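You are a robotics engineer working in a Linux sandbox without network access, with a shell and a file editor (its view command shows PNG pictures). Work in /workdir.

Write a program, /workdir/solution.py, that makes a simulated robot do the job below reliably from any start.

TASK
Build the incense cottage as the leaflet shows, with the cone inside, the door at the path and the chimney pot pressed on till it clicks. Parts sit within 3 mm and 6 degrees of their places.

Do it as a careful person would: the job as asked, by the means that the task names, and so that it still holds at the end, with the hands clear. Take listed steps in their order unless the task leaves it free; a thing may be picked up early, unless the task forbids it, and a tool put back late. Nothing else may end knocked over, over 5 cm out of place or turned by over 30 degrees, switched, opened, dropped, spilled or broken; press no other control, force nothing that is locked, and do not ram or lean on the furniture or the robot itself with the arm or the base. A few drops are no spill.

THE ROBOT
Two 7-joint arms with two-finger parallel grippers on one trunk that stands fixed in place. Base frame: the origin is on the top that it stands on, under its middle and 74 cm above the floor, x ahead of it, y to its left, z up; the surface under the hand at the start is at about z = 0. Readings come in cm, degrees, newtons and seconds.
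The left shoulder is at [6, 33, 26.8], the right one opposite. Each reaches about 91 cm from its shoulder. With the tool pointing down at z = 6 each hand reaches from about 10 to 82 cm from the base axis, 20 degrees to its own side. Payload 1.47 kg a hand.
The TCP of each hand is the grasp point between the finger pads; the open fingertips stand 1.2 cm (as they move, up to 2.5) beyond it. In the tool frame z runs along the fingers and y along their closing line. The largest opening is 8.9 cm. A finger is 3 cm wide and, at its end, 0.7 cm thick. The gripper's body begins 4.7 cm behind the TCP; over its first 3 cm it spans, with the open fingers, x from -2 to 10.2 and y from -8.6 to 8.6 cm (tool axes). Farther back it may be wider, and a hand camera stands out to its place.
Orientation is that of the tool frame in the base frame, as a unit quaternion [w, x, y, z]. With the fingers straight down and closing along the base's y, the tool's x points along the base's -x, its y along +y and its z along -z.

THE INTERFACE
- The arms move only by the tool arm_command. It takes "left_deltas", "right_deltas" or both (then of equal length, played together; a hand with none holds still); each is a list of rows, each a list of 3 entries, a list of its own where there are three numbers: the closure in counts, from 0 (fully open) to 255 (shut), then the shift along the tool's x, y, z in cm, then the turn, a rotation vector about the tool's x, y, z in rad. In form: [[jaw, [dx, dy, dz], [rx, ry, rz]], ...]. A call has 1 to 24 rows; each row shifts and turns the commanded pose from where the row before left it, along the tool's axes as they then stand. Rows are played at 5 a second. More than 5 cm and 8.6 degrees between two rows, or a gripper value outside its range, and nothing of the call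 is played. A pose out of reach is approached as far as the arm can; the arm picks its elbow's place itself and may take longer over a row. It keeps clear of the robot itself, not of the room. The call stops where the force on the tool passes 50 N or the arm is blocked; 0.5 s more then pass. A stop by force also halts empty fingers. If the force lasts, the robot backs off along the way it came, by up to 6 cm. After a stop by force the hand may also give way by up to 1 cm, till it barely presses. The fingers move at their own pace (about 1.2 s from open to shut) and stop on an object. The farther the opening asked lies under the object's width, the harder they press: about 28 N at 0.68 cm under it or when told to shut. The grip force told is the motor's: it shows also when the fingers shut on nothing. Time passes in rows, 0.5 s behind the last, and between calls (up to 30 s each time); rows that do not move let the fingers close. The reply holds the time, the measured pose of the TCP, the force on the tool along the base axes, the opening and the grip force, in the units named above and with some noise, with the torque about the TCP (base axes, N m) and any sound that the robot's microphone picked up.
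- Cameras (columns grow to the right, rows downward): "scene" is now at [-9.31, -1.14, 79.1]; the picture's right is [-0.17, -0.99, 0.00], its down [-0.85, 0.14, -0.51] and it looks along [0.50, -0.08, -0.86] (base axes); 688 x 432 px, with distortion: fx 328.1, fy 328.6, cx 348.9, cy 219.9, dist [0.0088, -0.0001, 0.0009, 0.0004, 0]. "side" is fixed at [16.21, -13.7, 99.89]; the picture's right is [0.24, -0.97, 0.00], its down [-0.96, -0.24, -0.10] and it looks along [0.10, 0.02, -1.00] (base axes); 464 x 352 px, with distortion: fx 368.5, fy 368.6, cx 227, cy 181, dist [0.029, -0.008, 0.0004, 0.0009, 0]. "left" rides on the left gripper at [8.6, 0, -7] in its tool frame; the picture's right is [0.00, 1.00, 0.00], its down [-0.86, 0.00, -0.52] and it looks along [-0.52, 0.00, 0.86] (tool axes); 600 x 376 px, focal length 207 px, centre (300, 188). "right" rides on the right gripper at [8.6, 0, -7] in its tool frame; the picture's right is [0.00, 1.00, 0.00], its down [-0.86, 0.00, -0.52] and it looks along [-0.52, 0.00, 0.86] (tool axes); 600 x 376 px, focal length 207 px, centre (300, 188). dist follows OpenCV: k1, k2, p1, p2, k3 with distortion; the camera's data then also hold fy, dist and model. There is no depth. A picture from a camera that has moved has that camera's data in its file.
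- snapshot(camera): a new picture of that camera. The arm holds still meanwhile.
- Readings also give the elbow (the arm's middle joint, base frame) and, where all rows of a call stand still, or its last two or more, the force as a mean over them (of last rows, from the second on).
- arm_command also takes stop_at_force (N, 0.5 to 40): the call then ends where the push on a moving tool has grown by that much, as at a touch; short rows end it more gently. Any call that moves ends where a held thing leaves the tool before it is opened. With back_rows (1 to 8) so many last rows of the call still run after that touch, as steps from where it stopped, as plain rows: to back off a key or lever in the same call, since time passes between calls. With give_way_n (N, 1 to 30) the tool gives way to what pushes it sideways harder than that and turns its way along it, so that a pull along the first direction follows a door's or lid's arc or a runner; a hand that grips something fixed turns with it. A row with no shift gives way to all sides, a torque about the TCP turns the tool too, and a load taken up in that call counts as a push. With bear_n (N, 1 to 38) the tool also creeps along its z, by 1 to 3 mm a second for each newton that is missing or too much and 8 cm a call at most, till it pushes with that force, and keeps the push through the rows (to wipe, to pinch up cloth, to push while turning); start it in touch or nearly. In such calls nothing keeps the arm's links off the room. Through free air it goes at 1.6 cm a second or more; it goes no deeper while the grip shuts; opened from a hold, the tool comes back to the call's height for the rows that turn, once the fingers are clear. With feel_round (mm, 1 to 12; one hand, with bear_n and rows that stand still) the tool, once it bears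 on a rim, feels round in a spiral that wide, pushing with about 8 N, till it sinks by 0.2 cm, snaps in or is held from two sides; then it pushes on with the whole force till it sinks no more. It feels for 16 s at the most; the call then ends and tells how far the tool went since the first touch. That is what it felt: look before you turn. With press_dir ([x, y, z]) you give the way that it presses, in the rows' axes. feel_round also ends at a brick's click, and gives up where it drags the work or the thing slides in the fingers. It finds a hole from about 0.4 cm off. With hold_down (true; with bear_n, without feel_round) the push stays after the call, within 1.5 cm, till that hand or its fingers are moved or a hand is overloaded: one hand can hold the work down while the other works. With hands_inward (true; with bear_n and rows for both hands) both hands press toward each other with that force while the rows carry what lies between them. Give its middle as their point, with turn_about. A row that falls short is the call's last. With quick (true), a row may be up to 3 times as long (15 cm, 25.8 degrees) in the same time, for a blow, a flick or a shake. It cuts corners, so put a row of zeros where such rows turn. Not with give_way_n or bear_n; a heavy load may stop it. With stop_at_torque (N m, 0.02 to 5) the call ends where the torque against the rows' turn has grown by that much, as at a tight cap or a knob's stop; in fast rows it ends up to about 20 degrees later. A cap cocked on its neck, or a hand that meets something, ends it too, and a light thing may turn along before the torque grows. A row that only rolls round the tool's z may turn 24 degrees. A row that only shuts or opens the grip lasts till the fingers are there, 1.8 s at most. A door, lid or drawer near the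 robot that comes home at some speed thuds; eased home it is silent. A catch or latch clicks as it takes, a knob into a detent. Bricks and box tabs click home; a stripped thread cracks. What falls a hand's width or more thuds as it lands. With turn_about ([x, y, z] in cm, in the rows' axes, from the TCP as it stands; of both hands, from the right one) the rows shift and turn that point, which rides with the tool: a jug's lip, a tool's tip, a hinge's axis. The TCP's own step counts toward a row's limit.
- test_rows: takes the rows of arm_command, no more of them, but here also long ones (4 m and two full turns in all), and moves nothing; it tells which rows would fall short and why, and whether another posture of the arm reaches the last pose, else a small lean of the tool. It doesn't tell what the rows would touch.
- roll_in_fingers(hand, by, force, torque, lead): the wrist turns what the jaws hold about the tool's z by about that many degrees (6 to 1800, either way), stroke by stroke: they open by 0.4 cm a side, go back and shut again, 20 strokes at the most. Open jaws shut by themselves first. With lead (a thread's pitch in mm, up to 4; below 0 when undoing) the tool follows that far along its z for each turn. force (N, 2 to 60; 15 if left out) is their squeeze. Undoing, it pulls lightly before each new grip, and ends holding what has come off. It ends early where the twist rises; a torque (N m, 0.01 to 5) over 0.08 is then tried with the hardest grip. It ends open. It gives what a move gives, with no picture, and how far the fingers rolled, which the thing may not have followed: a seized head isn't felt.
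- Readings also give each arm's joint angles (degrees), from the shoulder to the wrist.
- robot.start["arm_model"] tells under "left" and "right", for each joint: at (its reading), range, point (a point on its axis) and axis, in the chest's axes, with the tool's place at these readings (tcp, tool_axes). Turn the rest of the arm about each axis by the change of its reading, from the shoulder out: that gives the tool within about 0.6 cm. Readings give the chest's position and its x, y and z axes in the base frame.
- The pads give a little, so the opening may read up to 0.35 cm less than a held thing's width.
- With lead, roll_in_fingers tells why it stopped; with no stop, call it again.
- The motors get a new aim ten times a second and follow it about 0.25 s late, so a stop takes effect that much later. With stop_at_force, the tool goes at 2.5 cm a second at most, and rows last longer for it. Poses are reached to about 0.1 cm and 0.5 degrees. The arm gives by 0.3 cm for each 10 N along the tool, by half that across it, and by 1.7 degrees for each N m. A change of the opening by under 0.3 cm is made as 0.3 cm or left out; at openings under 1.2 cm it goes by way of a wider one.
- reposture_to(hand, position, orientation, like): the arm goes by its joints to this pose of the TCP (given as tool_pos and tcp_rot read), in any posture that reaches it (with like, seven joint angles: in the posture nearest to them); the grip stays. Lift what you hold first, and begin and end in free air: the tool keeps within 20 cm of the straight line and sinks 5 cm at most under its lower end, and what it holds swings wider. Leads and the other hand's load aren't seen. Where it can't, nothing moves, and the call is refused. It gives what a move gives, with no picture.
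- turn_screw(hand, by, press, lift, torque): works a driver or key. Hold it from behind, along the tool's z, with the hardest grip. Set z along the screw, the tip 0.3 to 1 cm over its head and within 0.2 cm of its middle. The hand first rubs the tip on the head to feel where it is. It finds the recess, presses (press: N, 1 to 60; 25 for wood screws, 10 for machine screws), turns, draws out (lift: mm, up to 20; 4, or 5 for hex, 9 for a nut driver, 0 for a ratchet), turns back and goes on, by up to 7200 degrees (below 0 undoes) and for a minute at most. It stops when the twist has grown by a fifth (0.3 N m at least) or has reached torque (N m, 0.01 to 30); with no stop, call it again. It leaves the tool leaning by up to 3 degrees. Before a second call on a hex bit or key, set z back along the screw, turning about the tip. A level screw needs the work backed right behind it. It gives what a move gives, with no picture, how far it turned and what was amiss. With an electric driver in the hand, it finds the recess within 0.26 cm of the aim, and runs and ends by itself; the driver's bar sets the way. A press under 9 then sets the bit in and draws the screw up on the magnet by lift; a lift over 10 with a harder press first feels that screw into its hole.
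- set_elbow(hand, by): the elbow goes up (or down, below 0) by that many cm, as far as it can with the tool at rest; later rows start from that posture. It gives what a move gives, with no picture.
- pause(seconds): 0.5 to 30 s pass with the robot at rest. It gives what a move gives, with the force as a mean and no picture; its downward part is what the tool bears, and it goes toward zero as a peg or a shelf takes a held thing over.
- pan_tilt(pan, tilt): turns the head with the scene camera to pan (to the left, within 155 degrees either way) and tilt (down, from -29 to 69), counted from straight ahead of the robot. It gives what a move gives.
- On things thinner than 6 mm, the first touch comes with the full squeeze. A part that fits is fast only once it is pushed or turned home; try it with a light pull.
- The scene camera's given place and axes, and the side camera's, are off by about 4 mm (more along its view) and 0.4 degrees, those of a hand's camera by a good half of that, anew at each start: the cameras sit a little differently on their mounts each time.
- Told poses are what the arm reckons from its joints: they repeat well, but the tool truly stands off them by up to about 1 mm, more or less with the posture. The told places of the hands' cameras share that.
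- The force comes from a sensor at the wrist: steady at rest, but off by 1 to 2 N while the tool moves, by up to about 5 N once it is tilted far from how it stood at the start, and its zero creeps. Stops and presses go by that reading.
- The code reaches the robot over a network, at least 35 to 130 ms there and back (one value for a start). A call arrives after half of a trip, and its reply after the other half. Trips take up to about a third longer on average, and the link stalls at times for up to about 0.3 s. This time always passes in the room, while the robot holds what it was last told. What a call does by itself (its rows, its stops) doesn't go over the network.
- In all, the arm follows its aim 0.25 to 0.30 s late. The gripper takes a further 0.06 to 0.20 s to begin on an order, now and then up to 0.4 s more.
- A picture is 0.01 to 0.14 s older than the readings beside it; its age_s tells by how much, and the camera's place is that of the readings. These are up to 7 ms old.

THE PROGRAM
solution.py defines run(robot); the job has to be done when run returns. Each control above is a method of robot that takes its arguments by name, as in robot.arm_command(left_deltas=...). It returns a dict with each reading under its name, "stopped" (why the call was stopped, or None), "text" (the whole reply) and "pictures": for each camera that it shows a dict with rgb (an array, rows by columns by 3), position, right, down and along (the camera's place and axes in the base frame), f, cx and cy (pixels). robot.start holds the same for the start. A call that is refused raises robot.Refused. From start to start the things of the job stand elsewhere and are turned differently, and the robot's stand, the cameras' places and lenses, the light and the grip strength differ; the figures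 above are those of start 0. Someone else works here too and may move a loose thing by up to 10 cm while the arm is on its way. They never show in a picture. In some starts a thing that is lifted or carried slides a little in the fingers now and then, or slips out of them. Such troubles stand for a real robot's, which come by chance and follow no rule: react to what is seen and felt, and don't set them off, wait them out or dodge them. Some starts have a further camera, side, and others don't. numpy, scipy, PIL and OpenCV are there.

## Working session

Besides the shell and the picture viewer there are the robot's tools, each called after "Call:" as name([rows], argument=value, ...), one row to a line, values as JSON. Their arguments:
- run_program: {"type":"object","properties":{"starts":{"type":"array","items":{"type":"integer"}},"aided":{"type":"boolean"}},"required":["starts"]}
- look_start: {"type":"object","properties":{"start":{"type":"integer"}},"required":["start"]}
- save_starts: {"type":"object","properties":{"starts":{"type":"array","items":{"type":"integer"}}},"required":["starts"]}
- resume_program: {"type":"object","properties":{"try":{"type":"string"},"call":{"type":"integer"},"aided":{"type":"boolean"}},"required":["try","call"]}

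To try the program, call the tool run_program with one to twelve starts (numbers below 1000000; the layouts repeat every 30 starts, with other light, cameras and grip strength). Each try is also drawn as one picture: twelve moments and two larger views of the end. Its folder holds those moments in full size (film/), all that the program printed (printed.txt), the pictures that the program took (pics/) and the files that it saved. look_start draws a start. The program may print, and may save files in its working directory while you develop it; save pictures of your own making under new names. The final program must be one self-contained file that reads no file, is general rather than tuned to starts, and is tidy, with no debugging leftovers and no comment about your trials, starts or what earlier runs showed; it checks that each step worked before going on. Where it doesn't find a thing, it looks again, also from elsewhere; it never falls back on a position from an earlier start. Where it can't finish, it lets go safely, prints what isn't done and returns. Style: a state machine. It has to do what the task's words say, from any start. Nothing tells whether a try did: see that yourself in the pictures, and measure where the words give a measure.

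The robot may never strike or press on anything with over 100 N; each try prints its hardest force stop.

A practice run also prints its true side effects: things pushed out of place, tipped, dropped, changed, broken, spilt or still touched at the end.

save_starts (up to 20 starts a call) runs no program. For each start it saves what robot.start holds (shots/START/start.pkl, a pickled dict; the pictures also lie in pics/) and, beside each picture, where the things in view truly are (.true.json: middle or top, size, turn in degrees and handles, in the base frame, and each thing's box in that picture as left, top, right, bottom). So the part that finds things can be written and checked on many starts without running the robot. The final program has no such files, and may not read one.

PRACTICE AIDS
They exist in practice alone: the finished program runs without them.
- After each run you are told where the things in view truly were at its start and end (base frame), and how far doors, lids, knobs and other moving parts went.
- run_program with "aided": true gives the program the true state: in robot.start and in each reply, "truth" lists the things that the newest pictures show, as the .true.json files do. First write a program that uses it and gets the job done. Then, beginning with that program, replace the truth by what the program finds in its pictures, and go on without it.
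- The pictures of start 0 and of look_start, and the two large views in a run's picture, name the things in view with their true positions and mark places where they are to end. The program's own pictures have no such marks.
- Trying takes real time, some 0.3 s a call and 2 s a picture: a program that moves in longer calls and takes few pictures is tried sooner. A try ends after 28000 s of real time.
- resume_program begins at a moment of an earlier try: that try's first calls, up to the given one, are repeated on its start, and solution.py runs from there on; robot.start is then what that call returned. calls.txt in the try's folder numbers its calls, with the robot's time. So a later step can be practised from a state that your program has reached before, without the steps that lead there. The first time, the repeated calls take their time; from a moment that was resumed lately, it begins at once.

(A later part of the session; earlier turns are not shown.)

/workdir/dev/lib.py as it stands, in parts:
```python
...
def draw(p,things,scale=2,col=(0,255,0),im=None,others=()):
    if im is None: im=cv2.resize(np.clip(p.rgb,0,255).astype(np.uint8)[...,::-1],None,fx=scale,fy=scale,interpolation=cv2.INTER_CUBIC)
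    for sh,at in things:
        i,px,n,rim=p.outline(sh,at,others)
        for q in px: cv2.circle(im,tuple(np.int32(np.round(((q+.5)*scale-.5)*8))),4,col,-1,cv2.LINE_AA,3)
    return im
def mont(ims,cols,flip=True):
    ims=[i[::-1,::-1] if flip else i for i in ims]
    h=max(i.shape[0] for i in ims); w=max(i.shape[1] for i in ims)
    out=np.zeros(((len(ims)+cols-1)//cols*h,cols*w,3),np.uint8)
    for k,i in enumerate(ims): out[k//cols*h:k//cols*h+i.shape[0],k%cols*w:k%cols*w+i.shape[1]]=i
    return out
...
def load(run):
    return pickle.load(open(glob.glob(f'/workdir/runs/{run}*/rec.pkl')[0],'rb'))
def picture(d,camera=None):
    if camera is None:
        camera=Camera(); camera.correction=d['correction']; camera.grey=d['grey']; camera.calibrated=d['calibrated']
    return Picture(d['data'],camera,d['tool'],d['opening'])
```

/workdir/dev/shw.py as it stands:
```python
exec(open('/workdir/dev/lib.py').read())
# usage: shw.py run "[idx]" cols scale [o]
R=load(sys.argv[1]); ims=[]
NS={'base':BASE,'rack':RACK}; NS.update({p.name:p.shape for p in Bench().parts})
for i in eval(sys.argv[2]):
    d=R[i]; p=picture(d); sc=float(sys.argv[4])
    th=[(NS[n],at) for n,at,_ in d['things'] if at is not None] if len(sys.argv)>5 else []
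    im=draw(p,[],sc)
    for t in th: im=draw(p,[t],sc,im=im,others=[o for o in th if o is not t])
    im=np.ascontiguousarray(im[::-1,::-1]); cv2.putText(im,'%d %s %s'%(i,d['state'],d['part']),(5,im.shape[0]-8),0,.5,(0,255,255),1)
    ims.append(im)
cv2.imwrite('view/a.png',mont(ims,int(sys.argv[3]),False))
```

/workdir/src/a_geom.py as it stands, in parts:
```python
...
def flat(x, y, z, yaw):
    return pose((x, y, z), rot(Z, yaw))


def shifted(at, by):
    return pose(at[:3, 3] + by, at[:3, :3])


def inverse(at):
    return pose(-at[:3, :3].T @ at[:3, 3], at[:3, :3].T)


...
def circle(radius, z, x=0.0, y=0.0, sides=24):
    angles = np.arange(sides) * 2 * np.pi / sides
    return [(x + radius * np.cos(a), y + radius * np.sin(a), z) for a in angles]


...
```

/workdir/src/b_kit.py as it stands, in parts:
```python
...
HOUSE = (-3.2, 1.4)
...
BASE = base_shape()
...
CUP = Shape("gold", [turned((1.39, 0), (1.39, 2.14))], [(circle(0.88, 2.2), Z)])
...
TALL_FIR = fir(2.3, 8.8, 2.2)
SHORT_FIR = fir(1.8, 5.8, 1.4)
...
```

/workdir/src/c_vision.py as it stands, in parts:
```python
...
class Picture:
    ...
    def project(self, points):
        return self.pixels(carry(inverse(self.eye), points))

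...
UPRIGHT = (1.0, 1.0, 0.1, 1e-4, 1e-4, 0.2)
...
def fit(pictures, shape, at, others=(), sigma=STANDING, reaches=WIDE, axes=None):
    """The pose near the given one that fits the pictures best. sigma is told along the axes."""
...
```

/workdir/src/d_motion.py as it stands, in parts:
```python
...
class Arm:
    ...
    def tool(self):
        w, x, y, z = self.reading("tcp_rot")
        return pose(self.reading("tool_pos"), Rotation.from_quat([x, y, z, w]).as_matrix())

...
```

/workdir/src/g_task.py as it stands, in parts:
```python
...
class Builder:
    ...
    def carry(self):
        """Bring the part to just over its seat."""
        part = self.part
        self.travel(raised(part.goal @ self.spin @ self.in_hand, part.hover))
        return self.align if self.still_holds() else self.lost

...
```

Call:
run_program(starts=[0], aided=true)

```text
start 0: the program ran to its end; ended at 365 s after 189 calls; force stops 0; side effects: cottage fir2 is still touched; picture: runs/012_start0/film.png
truly, at the start (base frame, cm): cottage base middle [32.2, -13.9, 1.2], turned -90.0 degrees; door wall middle [39.6, 11.2, 4.9], turned -108.0 degrees; two-window wall middle [44.6, 9.7, 4.9], turned -108.0 degrees; end wall middle [34.3, -31.5, 4.9], turned -88.0 degrees; end wall middle [39.5, -31.3, 4.9], turned -88.0 degrees; tall fir middle [49.5, 8.1, 6.0], turned -108.0 degrees; short fir middle [29.1, -31.6, 4.5], turned -88.0 degrees; burner cup middle [21.7, 6.9, 1.1], turned 156.0 degrees; incense cone middle [19.3, -9.2, 1.7], turned -142.0 degrees; cottage roof middle [48.2, -7.3, 3.6], turned -85.0 degrees; chimney pot middle [47.3, -24.5, 1.3], turned 158.0 degrees; cottage leaflet middle [64.9, -11.6, 13.3], turned -90.0 degrees; mould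 divider middle [40.4, -53.5, 4.7], turned -90.0 degrees; mould divider middle [35.8, -53.5, 4.7], turned -90.0 degrees; panel rack middle [34.3, -31.5, 1.0], turned -88.0 degrees; mould divider middle [31.2, -53.5, 4.7], turned -90.0 degrees
truly, at the end (base frame, cm): cottage base middle [32.1, -13.8, 1.2], turned -91.0 degrees; door wall middle [30.0, -10.6, 5.3], turned 89.0 degrees; two-window wall middle [37.1, -10.7, 5.3], turned -91.0 degrees; end wall middle [33.4, -15.5, 5.3], turned -1.0 degrees; end wall middle [33.6, -5.8, 5.3], turned 179.0 degrees; tall fir middle [49.5, 8.1, 6.0], turned -108.0 degrees; short fir middle [29.5, -21.5, 29.8], turned -91.0 degrees; burner cup middle [33.6, -10.7, 2.6], turned 62.0 degrees; incense cone middle [33.6, -10.8, 4.7], turned -35.0 degrees; cottage roof middle [33.5, -10.5, 12.0], turned 89.0 degrees; chimney pot middle [33.5, -10.5, 15.9], turned 71.0 degrees; vanity slab middle [36.0, 49.0, 1.0], turned -90.0 degrees; panel rack middle [34.3, -31.5, 1.0], turned -88.0 degrees; cotton jar middle [37.0, 32.5, 2.5], turned -90.0 degrees; toothbrush tumbler middle [47.0, 32.5, 3.9], turned -90.0 degrees; soap grid middle [26.5, 30.5, 1.1], turned -90.0 degrees
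, -2.8, 81.9, 1.8]
left_elbow: [-3.4, 29.5, 54.79]
right_tool_pos: [29.61, -21.47, 8.16]
right_tcp_rot: [0.002, -0.706, 0.708, 0.004]
right_ft_force: [-7.0, 5.5, 7.8]
right_mean force: [-0.8, 0.34, 7.21]
right_wrist_torque: [0.12, 0.57, -0.03]
right_opening: 0.94
right_grip_force: 27.5
right_joint angles: [-123.2, 30.9, 142.9, 167.9, -27.4, 40.9, 135.3]
right_elbow: [2.4, -44.3, 54.09]
right joints allow a turn about the tool's z of: [50.0, -340.0]
the right tool went since the first touch: [-0.09, 0.0, -0.05]
chest position: [0.0, 0.02, 26.8]
chest axes: [[1.0, 0.0, 0.0001], [0.0, 1.0, -0.0001], [-0.0001, 0.0001, 1.0]]
head pan, tilt: [-9.7, 59.5] short 0.394 xy [ 0.005  0.027 -0.394]
 354.9   354    11 align short fir right
    picture 41 ([29.9, -21.6, 6.3], -91.0, 1, 'in tool', [-0.02, 0.01, 3.29])
    recognise pale 0.72
    host base True [-0.055  0.026 -0.011] 0.4
    in hand [-0.002 -0.001  0.203] [-0.   -2.41  0.04] 0.98 0.67
    in hand [-0.     0.001  0.   ] [ 0.   -0.    0.02] 0.68 0.67
 356.3   356    11 insert short fir right
    insert True short 1.134 xy [ 0.091 -0.019] [0.3, 0.5, 0.2] [-0.07, 0.1, 0.01]
    !! arm_command {'stopped': 'stopped in row 3 (right hand): it sank and bears again, or is held from two', 'the right tool went since the first touch': [-0.18, -0.03, -0.75]}
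    felt time_s: 361.0
left_tool_pos: [34.03, 49.91, 32.98]
left_tcp_rot: [0.001, 0.966, 0.259, 0.0]
left_ft_force: [-0.4, -0.5, 0.1]
left_mean force: [-0.42, -0.4, 0.03]
left_wrist_torque: [0.07, -0.06, 0.0]
left_opening: 8.89
left_grip_force: 0.0
left_joint angles: [-23.5, -29.7, -5.9, 127.7, -2.8, 81.9, 1.8]
left_elbow: [-3.4, 29.5, 54.79]
right_tool_pos: [29.45, -21.45, 8.12]
right_tcp_rot: [-0.001, -0.7, 0.714, -0.003]
right_ft_force: [0.6, 0.9, 0.5]
right_mean force: [-1.14, 0.41, 5.65]
right_wrist_torque: [-0.04, 0.07, 0.01]
right_opening: 0.9
right_grip_force: 27.8
right_joint angles: [-122.9, 31.2, 143.3, 168.1, -28.5, 41.3, 137.9]
right_elbow: [2.41, -44.4, 54.12]
right joints allow a turn about the tool's z of: [50.0, -340.0]
the right tool went since the first touch: [-0.18, -0.03, -0.75]
chest position: [0.0, 0.02, 26.8]
chest axes: [[1.0, 0.0, 0.0], [0.0, 1.0, 0.0], [0.0, 0.0, 1.0]]
head pan, tilt: [-9.7, 59.5]
stopped in row 3 (right hand): it sank and bears again, or is held from two sides; the commanded pose is now the measured one short 0.364 xy [ 0.03   0.079 -0.364]
Not done: the short fir does not go in
 362.2   363    11 finish short fir right
```

```bash
cd /workdir && grep -v -E "^(left_|right_[tejog]|right_ft|right_w|chest|right joints|the right)" runs/012_start0/printed.txt | cut -c1-230 | sed -n '8,400p' | grep -v "^        " | grep -v -E "choose|recognise pale 0.[0-4]"
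```

```text
    picture 3
    picture 4
    calibrated right [-0.152 -0.178 -0.238  0.006 -0.     0.   ] [154.17645 151.6603  145.68417] 1.0
  34.2    22     1 find_parts None right
    recognise tan 0.68
    recognise tan 0.62
    recognise gold 0.98
    recognise purple 0.99
    recognise pale 0.9
    recognise pale 0.89
    recognise pale 0.87
    recognise pale 0.95
    recognise red 0.77
    recognise orange 0.87
    recognise green 0.87
    recognise green 0.78
  34.2    26     6 plan burner cup right
    option right 0.0 tilt 0 rolls 292.0 231.0 True
  34.2    29     6 approach burner cup right
    picture 5 ([21.7, 6.9, 1.1], 156.0, 0, 'in tool', [-0.06, -0.12, 9.53])
    recognise gold 0.7
    measured [ 0.112 -0.089 -0.   ] 0.0
  44.7    32     6 take burner cup right
    picture 6 ([21.7, 6.9, 1.1], 156.0, 0, 'in tool', [0.07, -0.14, 2.58])
    recognise gold 0.7
    measured [ 0.006 -0.003  0.04 ] 0.0
    gripped 2.73 [0.3, 0.1, -0.3] [0.072 0.029 0.015]
  52.9    38     6 carry burner cup right
  56.9    44     6 align burner cup right
    picture 7 ([33.5, -10.6, 4.8], 64.0, 0, 'in tool', [0.17, -0.02, 2.54])
    recognise pale 0.99
    host base True [-0.006  0.013  0.023] 0.06
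    in hand [ 0.029 -0.042 -0.036] [-0.01 -1.71  0.  ] 0.64 0.53
    in hand [-0.    -0.043 -0.   ] [-0.  0.  0.] 0.58 0.53
  58.4    46     6 insert burner cup right
    insert True short 0.58 xy [ 0.031 -0.035] [0.2, -0.2, -0.2] [-0.02, 0.07, 0.01]
    !! arm_command {'stopped': 'stopped in row 3 (right hand): it sank and bears again, or is held from two', 'the right tool went since the first touch': [-0.1, -0.11, -0.77]}
    felt time_s: 63.8
right_mean force: [-0.72, -0.96, 5.15]
head pan, tilt: [-9.7, 59.5]
stopped in row 3 (right hand): it sank and bears again, or is held from two sides; the commanded pose is now the measured one short -0.17 xy [-0.126 -0.058  0.17 ]
  63.8    53     6 release burner cup right
    picture 8 ([33.5, -10.7, 2.6], 64.0, 0, 'in tool', [0.2, -0.01, 6.25])
    recognise pale 0.99
    recognise gold 0.73
    verify (True, True) (np.float64(0.14294464322170725), np.float64(0.7440231313057075)) 0.7346938775510204
  66.8    56     6 plan incense cone right
    option right 0.2 tilt 0 rolls 281.0 49.0 True
  66.8    57     7 approach incense cone right
    picture 9 ([19.3, -9.2, 1.7], -142.0, 0, 'in tool', [0.03, 0.02, 9.05])
    recognise purple 1.0
    measured [ 0.056 -0.04  -0.   ] 0.0
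  72.2    60     7 take incense cone right
    picture 10 ([19.3, -9.2, 1.7], -142.0, 0, 'in tool', [0.03, -0.0, 2.11])
    recognise purple 1.0
    measured [ 0.039 -0.02  -0.053] 0.0
    gripped 1.17 [0.5, -0.1, 0.1] [-0.053 -0.003  0.081]
  79.5    66     7 carry incense cone right
  88.7    74     7 align incense cone right
    picture 11 ([33.4, -10.7, 6.8], -35.0, 1, 'in tool', [-0.0, 0.06, 2.1])
    recognise pale 1.0
    host base True [ 0.018  0.03  -0.033] 0.05
    recognise gold 0.7
    host burner cup True [ 0.141 -0.266  0.   ] 0.38
    in hand [-0.098  0.021  0.045] [ 0.   -2.05  0.  ] 0.97 0.83
    in hand [0.    0.031 0.   ] [-0. -0.  0.] 0.93 0.83
  90.1    76     7 insert incense cone right
    insert True short -0.053 xy [-0.015  0.04 ] [0.3, 0.8, 0.8] [-0.02, 0.06, 0.0]
  93.6    79     7 release incense cone right
    picture 12 ([33.6, -10.9, 4.7], -35.0, 0, 'in tool', [-0.01, 0.0, 6.96])
    recognise gold 0.39
    recognise purple 0.89
    verify (False, True) (np.float64(0.029394751235055413), np.float64(0.13998017343374125)) 0.8936170212765957
  96.9    82     7 plan two-window wall right
    option right 8.4 tilt -15 rolls 202.0 227.0 True
  96.9    82     7 approach two-window wall right
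    picture 13 ([44.6, 9.7, 4.9], -108.0, 0, 'in tool', [2.98, -0.09, 10.54])
    recognise pale 1.0
    measured [-0.05   0.027  0.   ] 0.17
 105.4    88     7 take two-window wall right
    picture 14 ([44.6, 9.7, 4.9], -108.0, 0, 'in tool', [1.06, -0.0, 3.84])
    recognise pale 0.93
    measured [-0.006  0.001 -0.016] 0.01
    gripped 0.94 [0.4, 0.0, -0.1] [-0.058 -0.006 -0.036]
 113.1    94     7 carry two-window wall right
 116.4    99     8 align two-window wall right
    picture 15 ([37.2, -10.8, 7.2], -91.0, 0, 'in tool', [1.08, 0.01, 3.9])
    recognise pale 0.9
    host base True [0.019 0.095 0.026] 0.13
    in hand [-0.037  0.034  0.103] [ 0.02 -1.65  0.12] 0.82 0.8
    in hand [0.   0.03 0.  ] [-0.    0.    0.18] 0.94 0.8
 117.9   101     8 insert two-window wall right
    insert True short 0.017 xy [ 0.026 -0.045] [0.3, 0.1, 0.0] [-0.04, 0.04, 0.01]
 121.3   106     8 release two-window wall right
    picture 16 ([37.2, -10.7, 5.3], -90.0, 0, 'in tool', [2.36, 0.03, 8.94])
    recognise pale 0.93
    recognise pale 0.96
    verify (True, True) (np.float64(0.06350732770271736), np.float64(0.2658064775241835)) 0.9609375
 124.4   108     8 plan outer end wall right
    option right 1.0 tilt 0 rolls 269.0 135.0 True
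 124.4   109     8 approach outer end wall right
    picture 17 ([39.5, -31.3, 4.9], -88.0, 0, 'in tool', [0.07, 0.13, 10.75])
    recognise pale 0.97
    measured [ 0.019 -0.01  -0.   ] 0.05
 129.0   112     8 take outer end wall right
    picture 18 ([39.5, -31.3, 4.9], -88.0, 0, 'in tool', [0.04, 0.05, 3.74])
    recognise pale 0.96
    measured [-0.006 -0.026  0.005] 0.06
    gripped 0.94 [0.7, 0.1, 0.3] [-0.002 -0.012 -0.008]
 136.7   118     8 carry outer end wall right
 141.2   124     8 align outer end wall right
    picture 19 ([33.7, -5.8, 13.5], 180.0, 0, 'in tool', [0.06, -0.03, 3.77])
    recognise pale 0.99
    host base True [ 0.015 -0.101  0.009] 0.0
    in hand [ 0.053 -0.003 -0.008] [0.   0.03 0.23] 0.78 0.82
    in hand [0. 0. 0.] [ 0.   -0.    0.28] 0.77 0.82
 142.6   126     8 insert outer end wall right
    insert True short 0.658 xy [-0.018 -0.001] [0.6, 0.4, -0.4] [-0.05, 0.11, 0.0]
    !! arm_command {'stopped': 'stopped in row 3 (right hand): it sank and bears again, or is held from two', 'the right tool went since the first touch': [-0.22, -0.21, 0.06]}
    felt time_s: 159.5
right_mean force: [-0.99, -0.27, 6.46]
head pan, tilt: [-9.7, 59.5]
stopped in row 3 (right hand): it sank and bears again, or is held from two sides; the commanded pose is now the measured one short 0.098 xy [-0.168  0.191 -0.098]
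 159.5   151     8 release outer end wall right
    picture 20 ([33.6, -6.0, 5.3], 180.0, 0, 'in tool', [-0.01, 0.01, 9.01])
    recognise pale 0.98
    recognise pale 0.95
    verify (True, True) (np.float64(0.09381548410291571), np.float64(0.18378163917498178)) 0.9516129032258065
 162.6   154     8 plan inner end wall right
    option right 0.8 tilt 0 rolls 89.0 147.0 True
 162.6   155     8 approach inner end wall right
    picture 21 ([34.3, -31.5, 4.9], -88.0, 0, 'in tool', [0.06, -0.05, 10.8])
    recognise pale 1.0
    measured [ 0.048  0.067 -0.   ] 0.15
 167.8   158     8 take inner end wall right
    picture 22 ([34.3, -31.5, 4.9], -88.0, 0, 'in tool', [0.04, -0.01, 3.78])
    recognise pale 0.99
    measured [-0.014 -0.033 -0.016] 0.03
    gripped 0.9 [0.1, 0.6, 0.1] [0.021 0.01  0.059]
 175.3   164     9 carry inner end wall right
 179.6   171     9 align inner end wall right
    picture 23 ([33.5, -15.5, 13.5], 0.0, 0, 'in tool', [0.04, -0.06, 3.75])
    recognise pale 0.8
    host base True [ 0.059 -0.003  0.051] 0.06
    in hand [ 0.005 -0.023 -0.057] [-0.08  0.08  0.7 ] 0.9 0.7
    in hand [-0.    -0.027 -0.   ] [-0.01  0.    0.69] 0.9 0.7
 181.0   174     9 insert inner end wall right
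    insert True short 0.686 xy [0.057 0.03 ] [0.3, 0.6, 0.1] [0.0, 0.12, -0.01]
    !! arm_command {'stopped': 'stopped in row 3 (right hand): it sank and bears again, or is held from two', 'the right tool went since the first touch': [-0.28, -0.04, 0.08]}
    felt time_s: 199.1
right_mean force: [-0.7, 0.45, 6.17]
head pan, tilt: [-9.7, 59.5]
stopped in row 3 (right hand): it sank and bears again, or is held from two sides; the commanded pose is now the measured one short 0.036 xy [-0.243 -0.    -0.037]
 199.1   203     9 release inner end wall right
    picture 24 ([33.5, -15.5, 5.3], 0.0, 0, 'in tool', [-0.1, 0.0, 9.08])
    recognise pale 0.94
    recognise pale 1.0
    verify (True, True) (np.float64(0.05949902880606413), np.float64(0.25726292731291595)) 1.0
 202.4   207     9 plan door wall right
    option right 2.9 tilt 0 rolls 200.0 47.0 True
 202.4   207     9 approach door wall right
    picture 25 ([39.6, 11.2, 4.9], -108.0, 0, 'in tool', [-0.04, 0.02, 10.67])
    recognise pale 0.95
    measured [-0.078 -0.071  0.   ] 0.27
 207.4   210     9 take door wall right
    picture 26 ([39.6, 11.2, 4.9], -108.0, 0, 'in tool', [-0.04, -0.02, 3.77])
    recognise pale 0.9
    measured [0.007 0.012 0.032] 0.09
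    gripped 0.94 [0.4, 0.3, -0.1] [-0.025 -0.022 -0.003]
 215.1   216     9 carry door wall right
 222.1   224     9 align door wall right
    picture 27 ([30.0, -10.8, 13.5], 90.0, 0, 'in tool', [-0.04, 0.04, 3.72])
    recognise pale 0.98
    host base True [ 0.018  0.046 -0.048] 0.01
    in hand [-0.251 -0.002  0.171] [ 0.04 -0.99 -0.15] 0.8 0.75
    in hand [0.    0.013 0.   ] [ 0.   -0.   -0.07] 0.74 0.75
 223.5   225     9 insert door wall right
    insert True short 0.075 xy [0.055 0.008] [0.4, 0.3, 0.6] [0.0, 0.13, -0.03]
 234.2   236     9 release door wall right
    picture 28 ([30.1, -10.6, 5.3], 90.0, 0, 'in tool', [-0.08, -0.0, 8.99])
    recognise pale 0.96
    recognise pale 0.96
    verify (True, True) (np.float64(0.06984897582625398), np.float64(0.4970103364918039)) 0.9605263157894737
 237.3   239     9 plan roof right
    option right 0.0 tilt 0 rolls 63.0 231.0 True
 237.3   239     9 approach roof right
    picture 29 ([48.2, -7.3, 3.6], -85.0, 0, 'in tool', [-0.11, -0.1, 10.71])
    recognise red 0.88
    measured [0.02  0.051 0.001] 0.06
 241.9   241    10 take roof right
    picture 30 ([48.2, -7.3, 3.6], -85.0, 0, 'in tool', [-0.01, -0.04, 3.68])
    recognise red 0.84
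    measured [-0.002 -0.029  0.075] 0.0
    gripped 2.61 [1.4, -0.1, 0.0] [ 0.043  0.002 -0.074]
 249.7   246    10 carry roof right
 257.0   253    10 align roof right
    picture 31 ([33.6, -10.8, 13.7], 89.0, 0, 'in tool', [0.05, 0.03, 3.76])
    recognise pale 0.78
    host base True [-0.031  0.005  0.056] 0.01
    in hand [-0.025  0.024  0.089] [-0.09 -0.39  0.13] 0.93 0.89
    in hand [0.001 0.016 0.001] [-0.01 -0.01  0.11] 0.92 0.89
 258.5   254    10 insert roof right
    insert True short 0.089 xy [0.012 0.009] [0.5, 0.5, -3.2] [-0.04, 0.1, 0.0]
 261.7   257    10 release roof right
    picture 32 ([33.6, -10.7, 12.0], 90.0, 0, 'in tool', [0.02, 0.02, 8.92])
    recognise pale 0.9
    recognise red 0.9
    verify (True, True) (np.float64(0.01646330843114727), np.float64(0.0485752543812891)) 0.9008264462809917
 264.8   259    10 plan chimney pot right
    option right 0.0 tilt 0 rolls 46.0 290.0 True
 264.8   260    10 approach chimney pot right
    picture 33 ([47.3, -24.5, 1.3], 158.0, 0, 'in tool', [-0.12, 0.11, 8.83])
    recognise orange 0.77
    measured [ 0.04   0.072 -0.   ] 0.0
 275.0   265    10 take chimney pot right
    picture 34 ([47.3, -24.5, 1.3], 158.0, 0, 'in tool', [-0.01, 0.0, 1.86])
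    recognise orange 0.89
    measured [ 0.012 -0.001  0.007] 0.0
    gripped 2.38 [0.3, 0.4, 0.1] [ 0.039 -0.013  0.015]
 282.1   270    10 carry chimney pot right
 292.7   280    10 align chimney pot right
    picture 35 ([33.5, -10.7, 18.1], 70.0, 0, 'in tool', [0.02, 0.0, 1.9])
    recognise pale 0.95
    host base True [-0.014 -0.014  0.026] 0.06
    recognise red 0.92
    host roof True [-0.002 -0.    -0.   ] 0.13
    in hand [-0.059  0.025  0.019] [ 0.   -0.78 -0.01] 0.95 0.94
    in hand [-0.     0.025 -0.   ] [ 0.   -0.   -0.01] 0.94 0.94
 294.2   282    11 insert chimney pot right
    insert True short -0.082 xy [0.003 0.032] [0.8, 0.3, 0.8] [-0.06, 0.13, 0.01]
 297.8   287    11 press chimney pot right
    !! arm_command {'heard': 'snap'}
    press None -0.31162417735018977 {'stopped': None, 'text': "time_s: 300.8\nleft_tool_pos: [34.02, 49.92, 32.99]\nleft_tcp_rot: [0.001, 0.966, 0.259, 0.0]\nleft_ft_force: [-0.5, -0.2, -0.1]\nleft_wrist_torque: [0.04, -0.06, 0.0]
 300.8   293    11 release chimney pot right
    picture 36 ([33.6, -10.5, 15.9], 72.0, 0, 'in tool', [0.06, 0.2, 5.49])
    recognise red 0.92
    recognise orange 0.79
    verify (True, True) (np.float64(0.1334425497742375), np.float64(0.6883302212887458)) 0.7866666666666666
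 304.4   296    11 plan short fir right
    option right 1.7 tilt 0 rolls 87.0 63.0 True
 304.4   297    11 approach short fir right
    picture 37 ([29.1, -31.6, 4.5], -88.0, 0, 'in tool', [-0.04, -0.04, 9.85])
    recognise green 0.94
    measured [ 0.019  0.021 -0.   ] 0.41
 315.1   302    11 take short fir right
    picture 38 ([29.1, -31.6, 4.5], -88.0, 0, 'in tool', [-0.03, -0.04, 2.9])
    recognise green 0.87
    measured [0.016 0.007 0.026] 0.09
    gripped 0.94 [0.5, 0.5, 0.0] [-0.013 -0.022  0.034]
 322.6   307    11 carry short fir right
 324.9   309    11 align short fir right
    picture 39 ([29.5, -21.5, 6.5], -91.0, 0, 'in tool', [-0.0, 0.03, 3.34])
    recognise pale 0.73
    host base True [ 0.063 -0.019 -0.045] 0.03
    in hand [0.024 0.023 0.232] [ 0.01 -1.83 -0.  ] 0.9 0.61
    in hand [-0.     0.024 -0.   ] [0.   0.   0.01] 0.63 0.61
 326.3   310    11 insert short fir right
    insert True short 1.112 xy [ 0.041 -0.032] [0.1, 0.4, 0.3] [-0.06, 0.1, 0.01]
    !! arm_command {'stopped': 'stopped in row 3 (right hand): it sank and bears again, or is held from two', 'the right tool went since the first touch': [-0.07, 0.0, -0.71]}
    felt time_s: 330.9
right_mean force: [-1.09, -0.21, 5.75]
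head pan, tilt: [-9.7, 59.5]
stopped in row 3 (right hand): it sank and bears again, or is held from two sides; the commanded pose is now the measured one short 0.422 xy [ 0.022  0.009 -0.422]
 332.1   318    11 align short fir right
    picture 40 ([29.6, -21.5, 6.5], -90.0, 0, 'in tool', [-0.0, 0.01, 3.3])
    recognise pale 0.81
    host base True [-0.021  0.012 -0.022] 0.01
    in hand [0.047 0.02  0.222] [ 0.01 -1.87  0.04] 0.95 0.66
    in hand [ 0.    0.02 -0.  ] [0.   0.   0.04] 0.65 0.66
 333.5   319    11 insert short fir right
    insert True short 0.424 xy [ 0.054 -0.015] [0.4, 0.4, 0.5] [-0.05, 0.08, 0.0]
    !! arm_command {'the right tool went since the first touch': [-0.09, 0.0, -0.05]}
    felt time_s: 353.6
right_mean force: [-0.8, 0.34, 7.21]
head pan, tilt: [-9.7, 59.5] short 0.394 xy [ 0.005  0.027 -0.394]
 354.9   354    11 align short fir right
    picture 41 ([29.9, -21.6, 6.3], -91.0, 1, 'in tool', [-0.02, 0.01, 3.29])
    recognise pale 0.72
    host base True [-0.055  0.026 -0.011] 0.4
    in hand [-0.002 -0.001  0.203] [-0.   -2.41  0.04] 0.98 0.67
    in hand [-0.     0.001  0.   ] [ 0.   -0.    0.02] 0.68 0.67
 356.3   356    11 insert short fir right
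    insert True short 1.134 xy [ 0.091 -0.019] [0.3, 0.5, 0.2] [-0.07, 0.1, 0.01]
    !! arm_command {'stopped': 'stopped in row 3 (right hand): it sank and bears again, or is held from two', 'the right tool went since the first touch': [-0.18, -0.03, -0.75]}
    felt time_s: 361.0
right_mean force: [-1.14, 0.41, 5.65]
head pan, tilt: [-9.7, 59.5]
stopped in row 3 (right hand): it sank and bears again, or is held from two sides; the commanded pose is now the measured one short 0.364 xy [ 0.03   0.079 -0.364]
Not done: the short fir does not go in
 362.2   363    11 finish short fir right
```

```bash
cd /workdir && python3 dev/shw.py 012 "[7,11,12,14,15,19,23,27,28,31,32,35]" 3 1 
```

```text
(no output)
```

View /workdir/view/a.png

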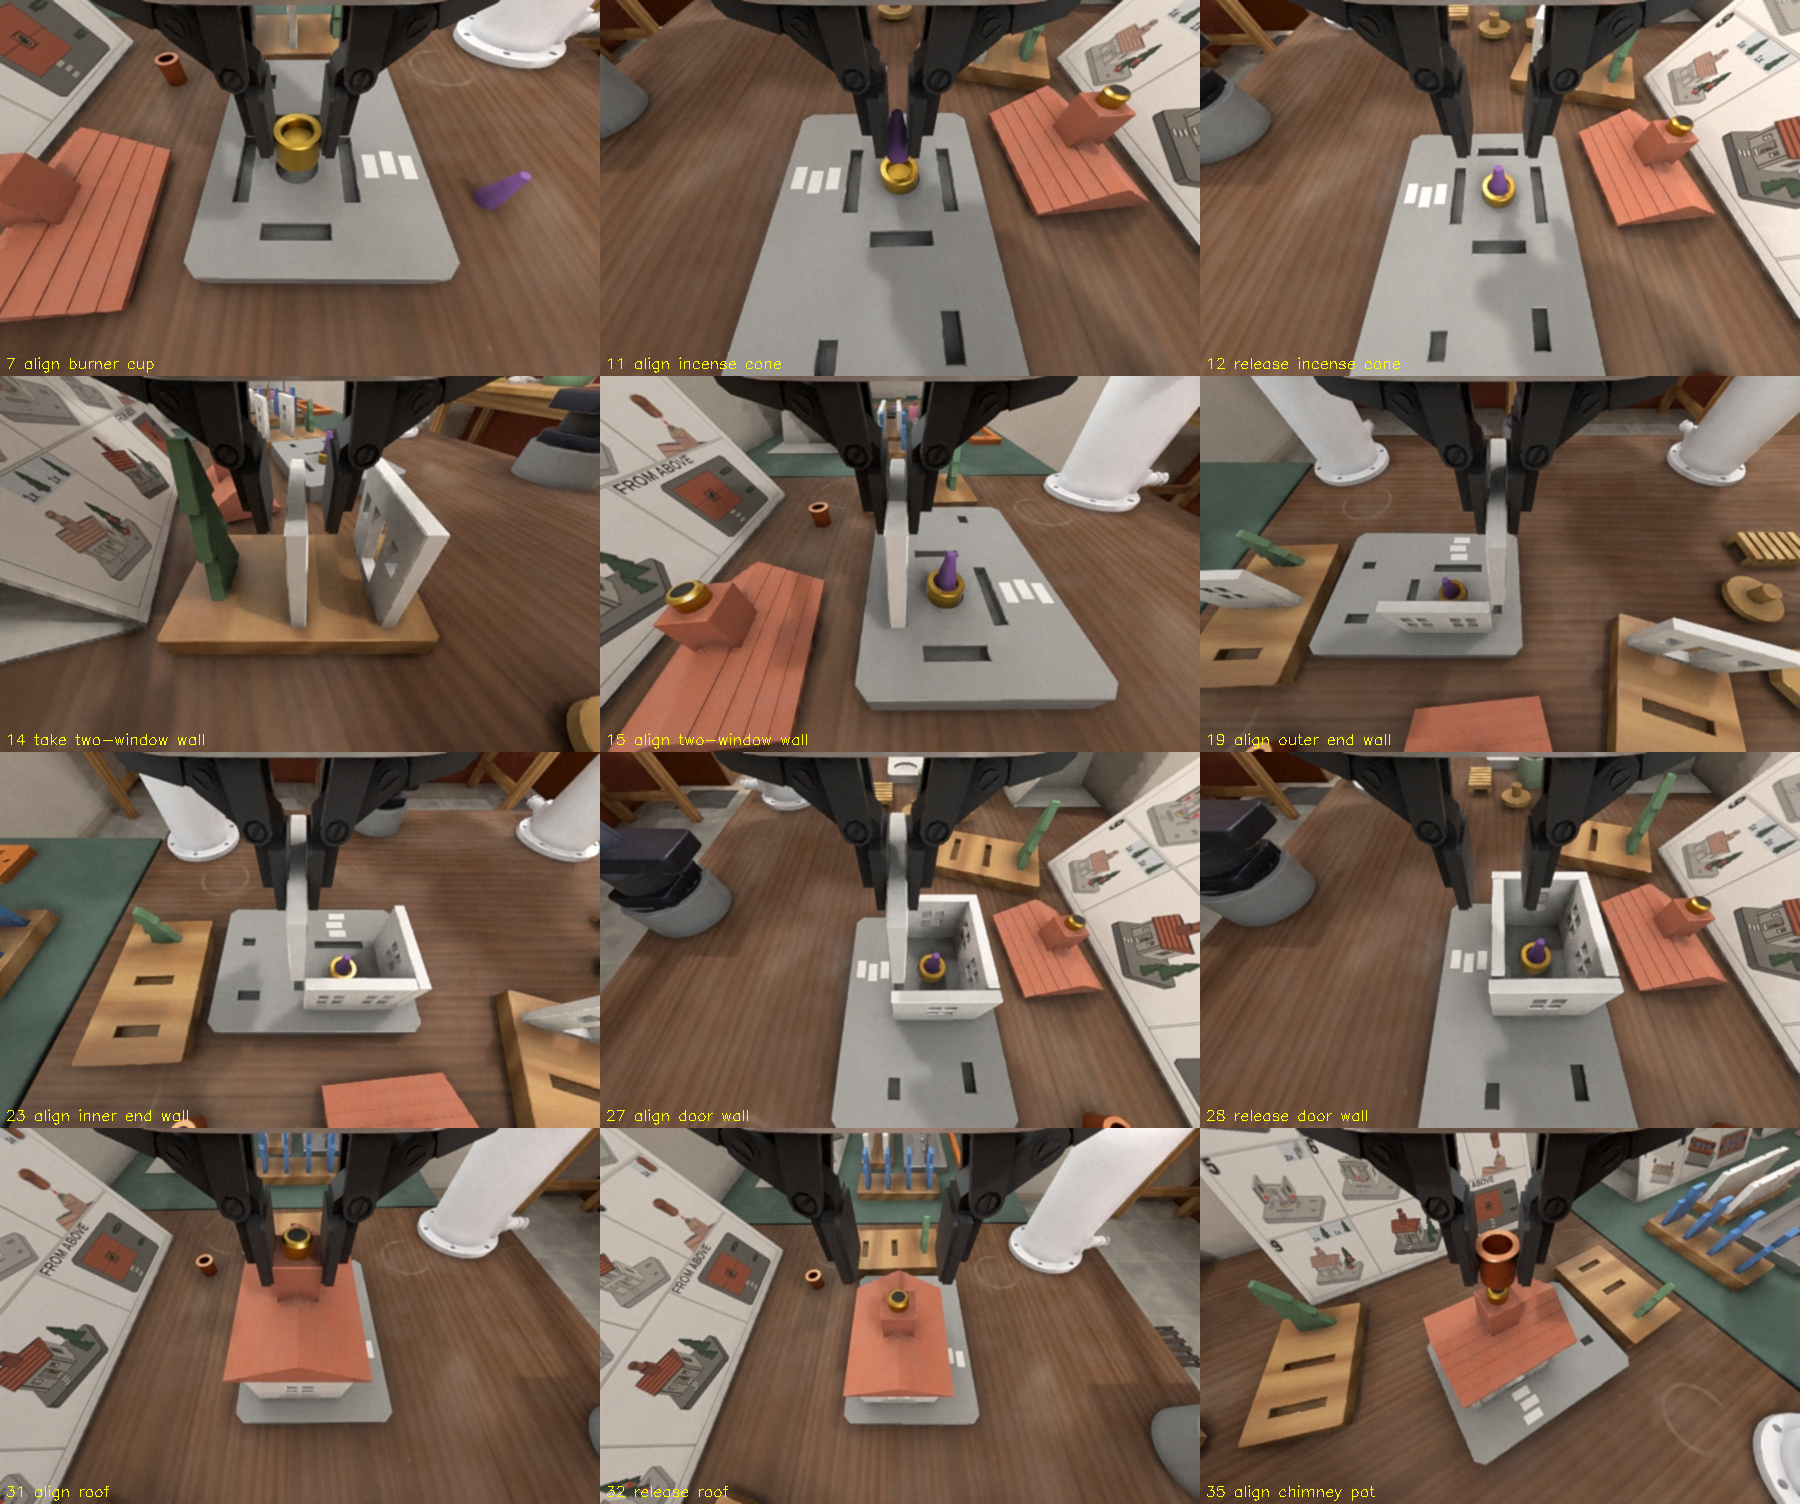

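```bash
cd /workdir && cat >> dev/lib.py <<'E'
def crop(p,pt,things,half=45,sc=7,extra=(),others=()):
    im=draw(p,things,sc,others=others)
    for pts,col in extra:
        for q in p.project(pts): cv2.circle(im,tuple(np.int32(np.round(((q+.5)*sc-.5)*8))),6,col,-1,cv2.LINE_AA,3)
    c=(p.project(pt)*sc).astype(int); h=half*sc
    return im[max(0,c[1]-h):c[1]+h,max(0,c[0]-h):c[0]+h]
def thing(d,name): return [at for n,at,_ in d['things'] if n==name][0]
E
cat > dev/t2.py <<'E'
exec(open('/workdir/dev/lib.py').read())
R=load('012'); ims=[]
for i in (38,39):
    p=picture(R[i]); c=p.tool@inverse(R[39]['in_hand'])
    if i==39: c=shifted(c,-.42*Z)
    ims.append(crop(p,carry(c,(0,0,3)),[(SHORT_FIR,c)]))
p=picture(R[14]); c=fit([p],TALL_FIR,thing(R[14],'tall fir')); ims.append(crop(p,carry(c,(0,0,5)),[(TALL_FIR,c)],79,4))
for i in (6,7):
    p=picture(R[i]); c=p.tool@inverse(R[7]['in_hand'])
    ims.append(crop(p,carry(c,(0,0,1)),[(CUP,c)],35,9))
p=picture(R[8]); b=fit([p],BASE,thing(R[8],'base'),sigma=UPRIGHT); c=b@flat(*HOUSE,1.5,0); ims.append(crop(p,carry(c,(0,0,1)),[(CUP,c)],35,9,others=[(BASE,b)]))
cv2.imwrite('view/a.png',mont(ims,3))
E
python3 dev/t2.py
```

```text
(no output)
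```

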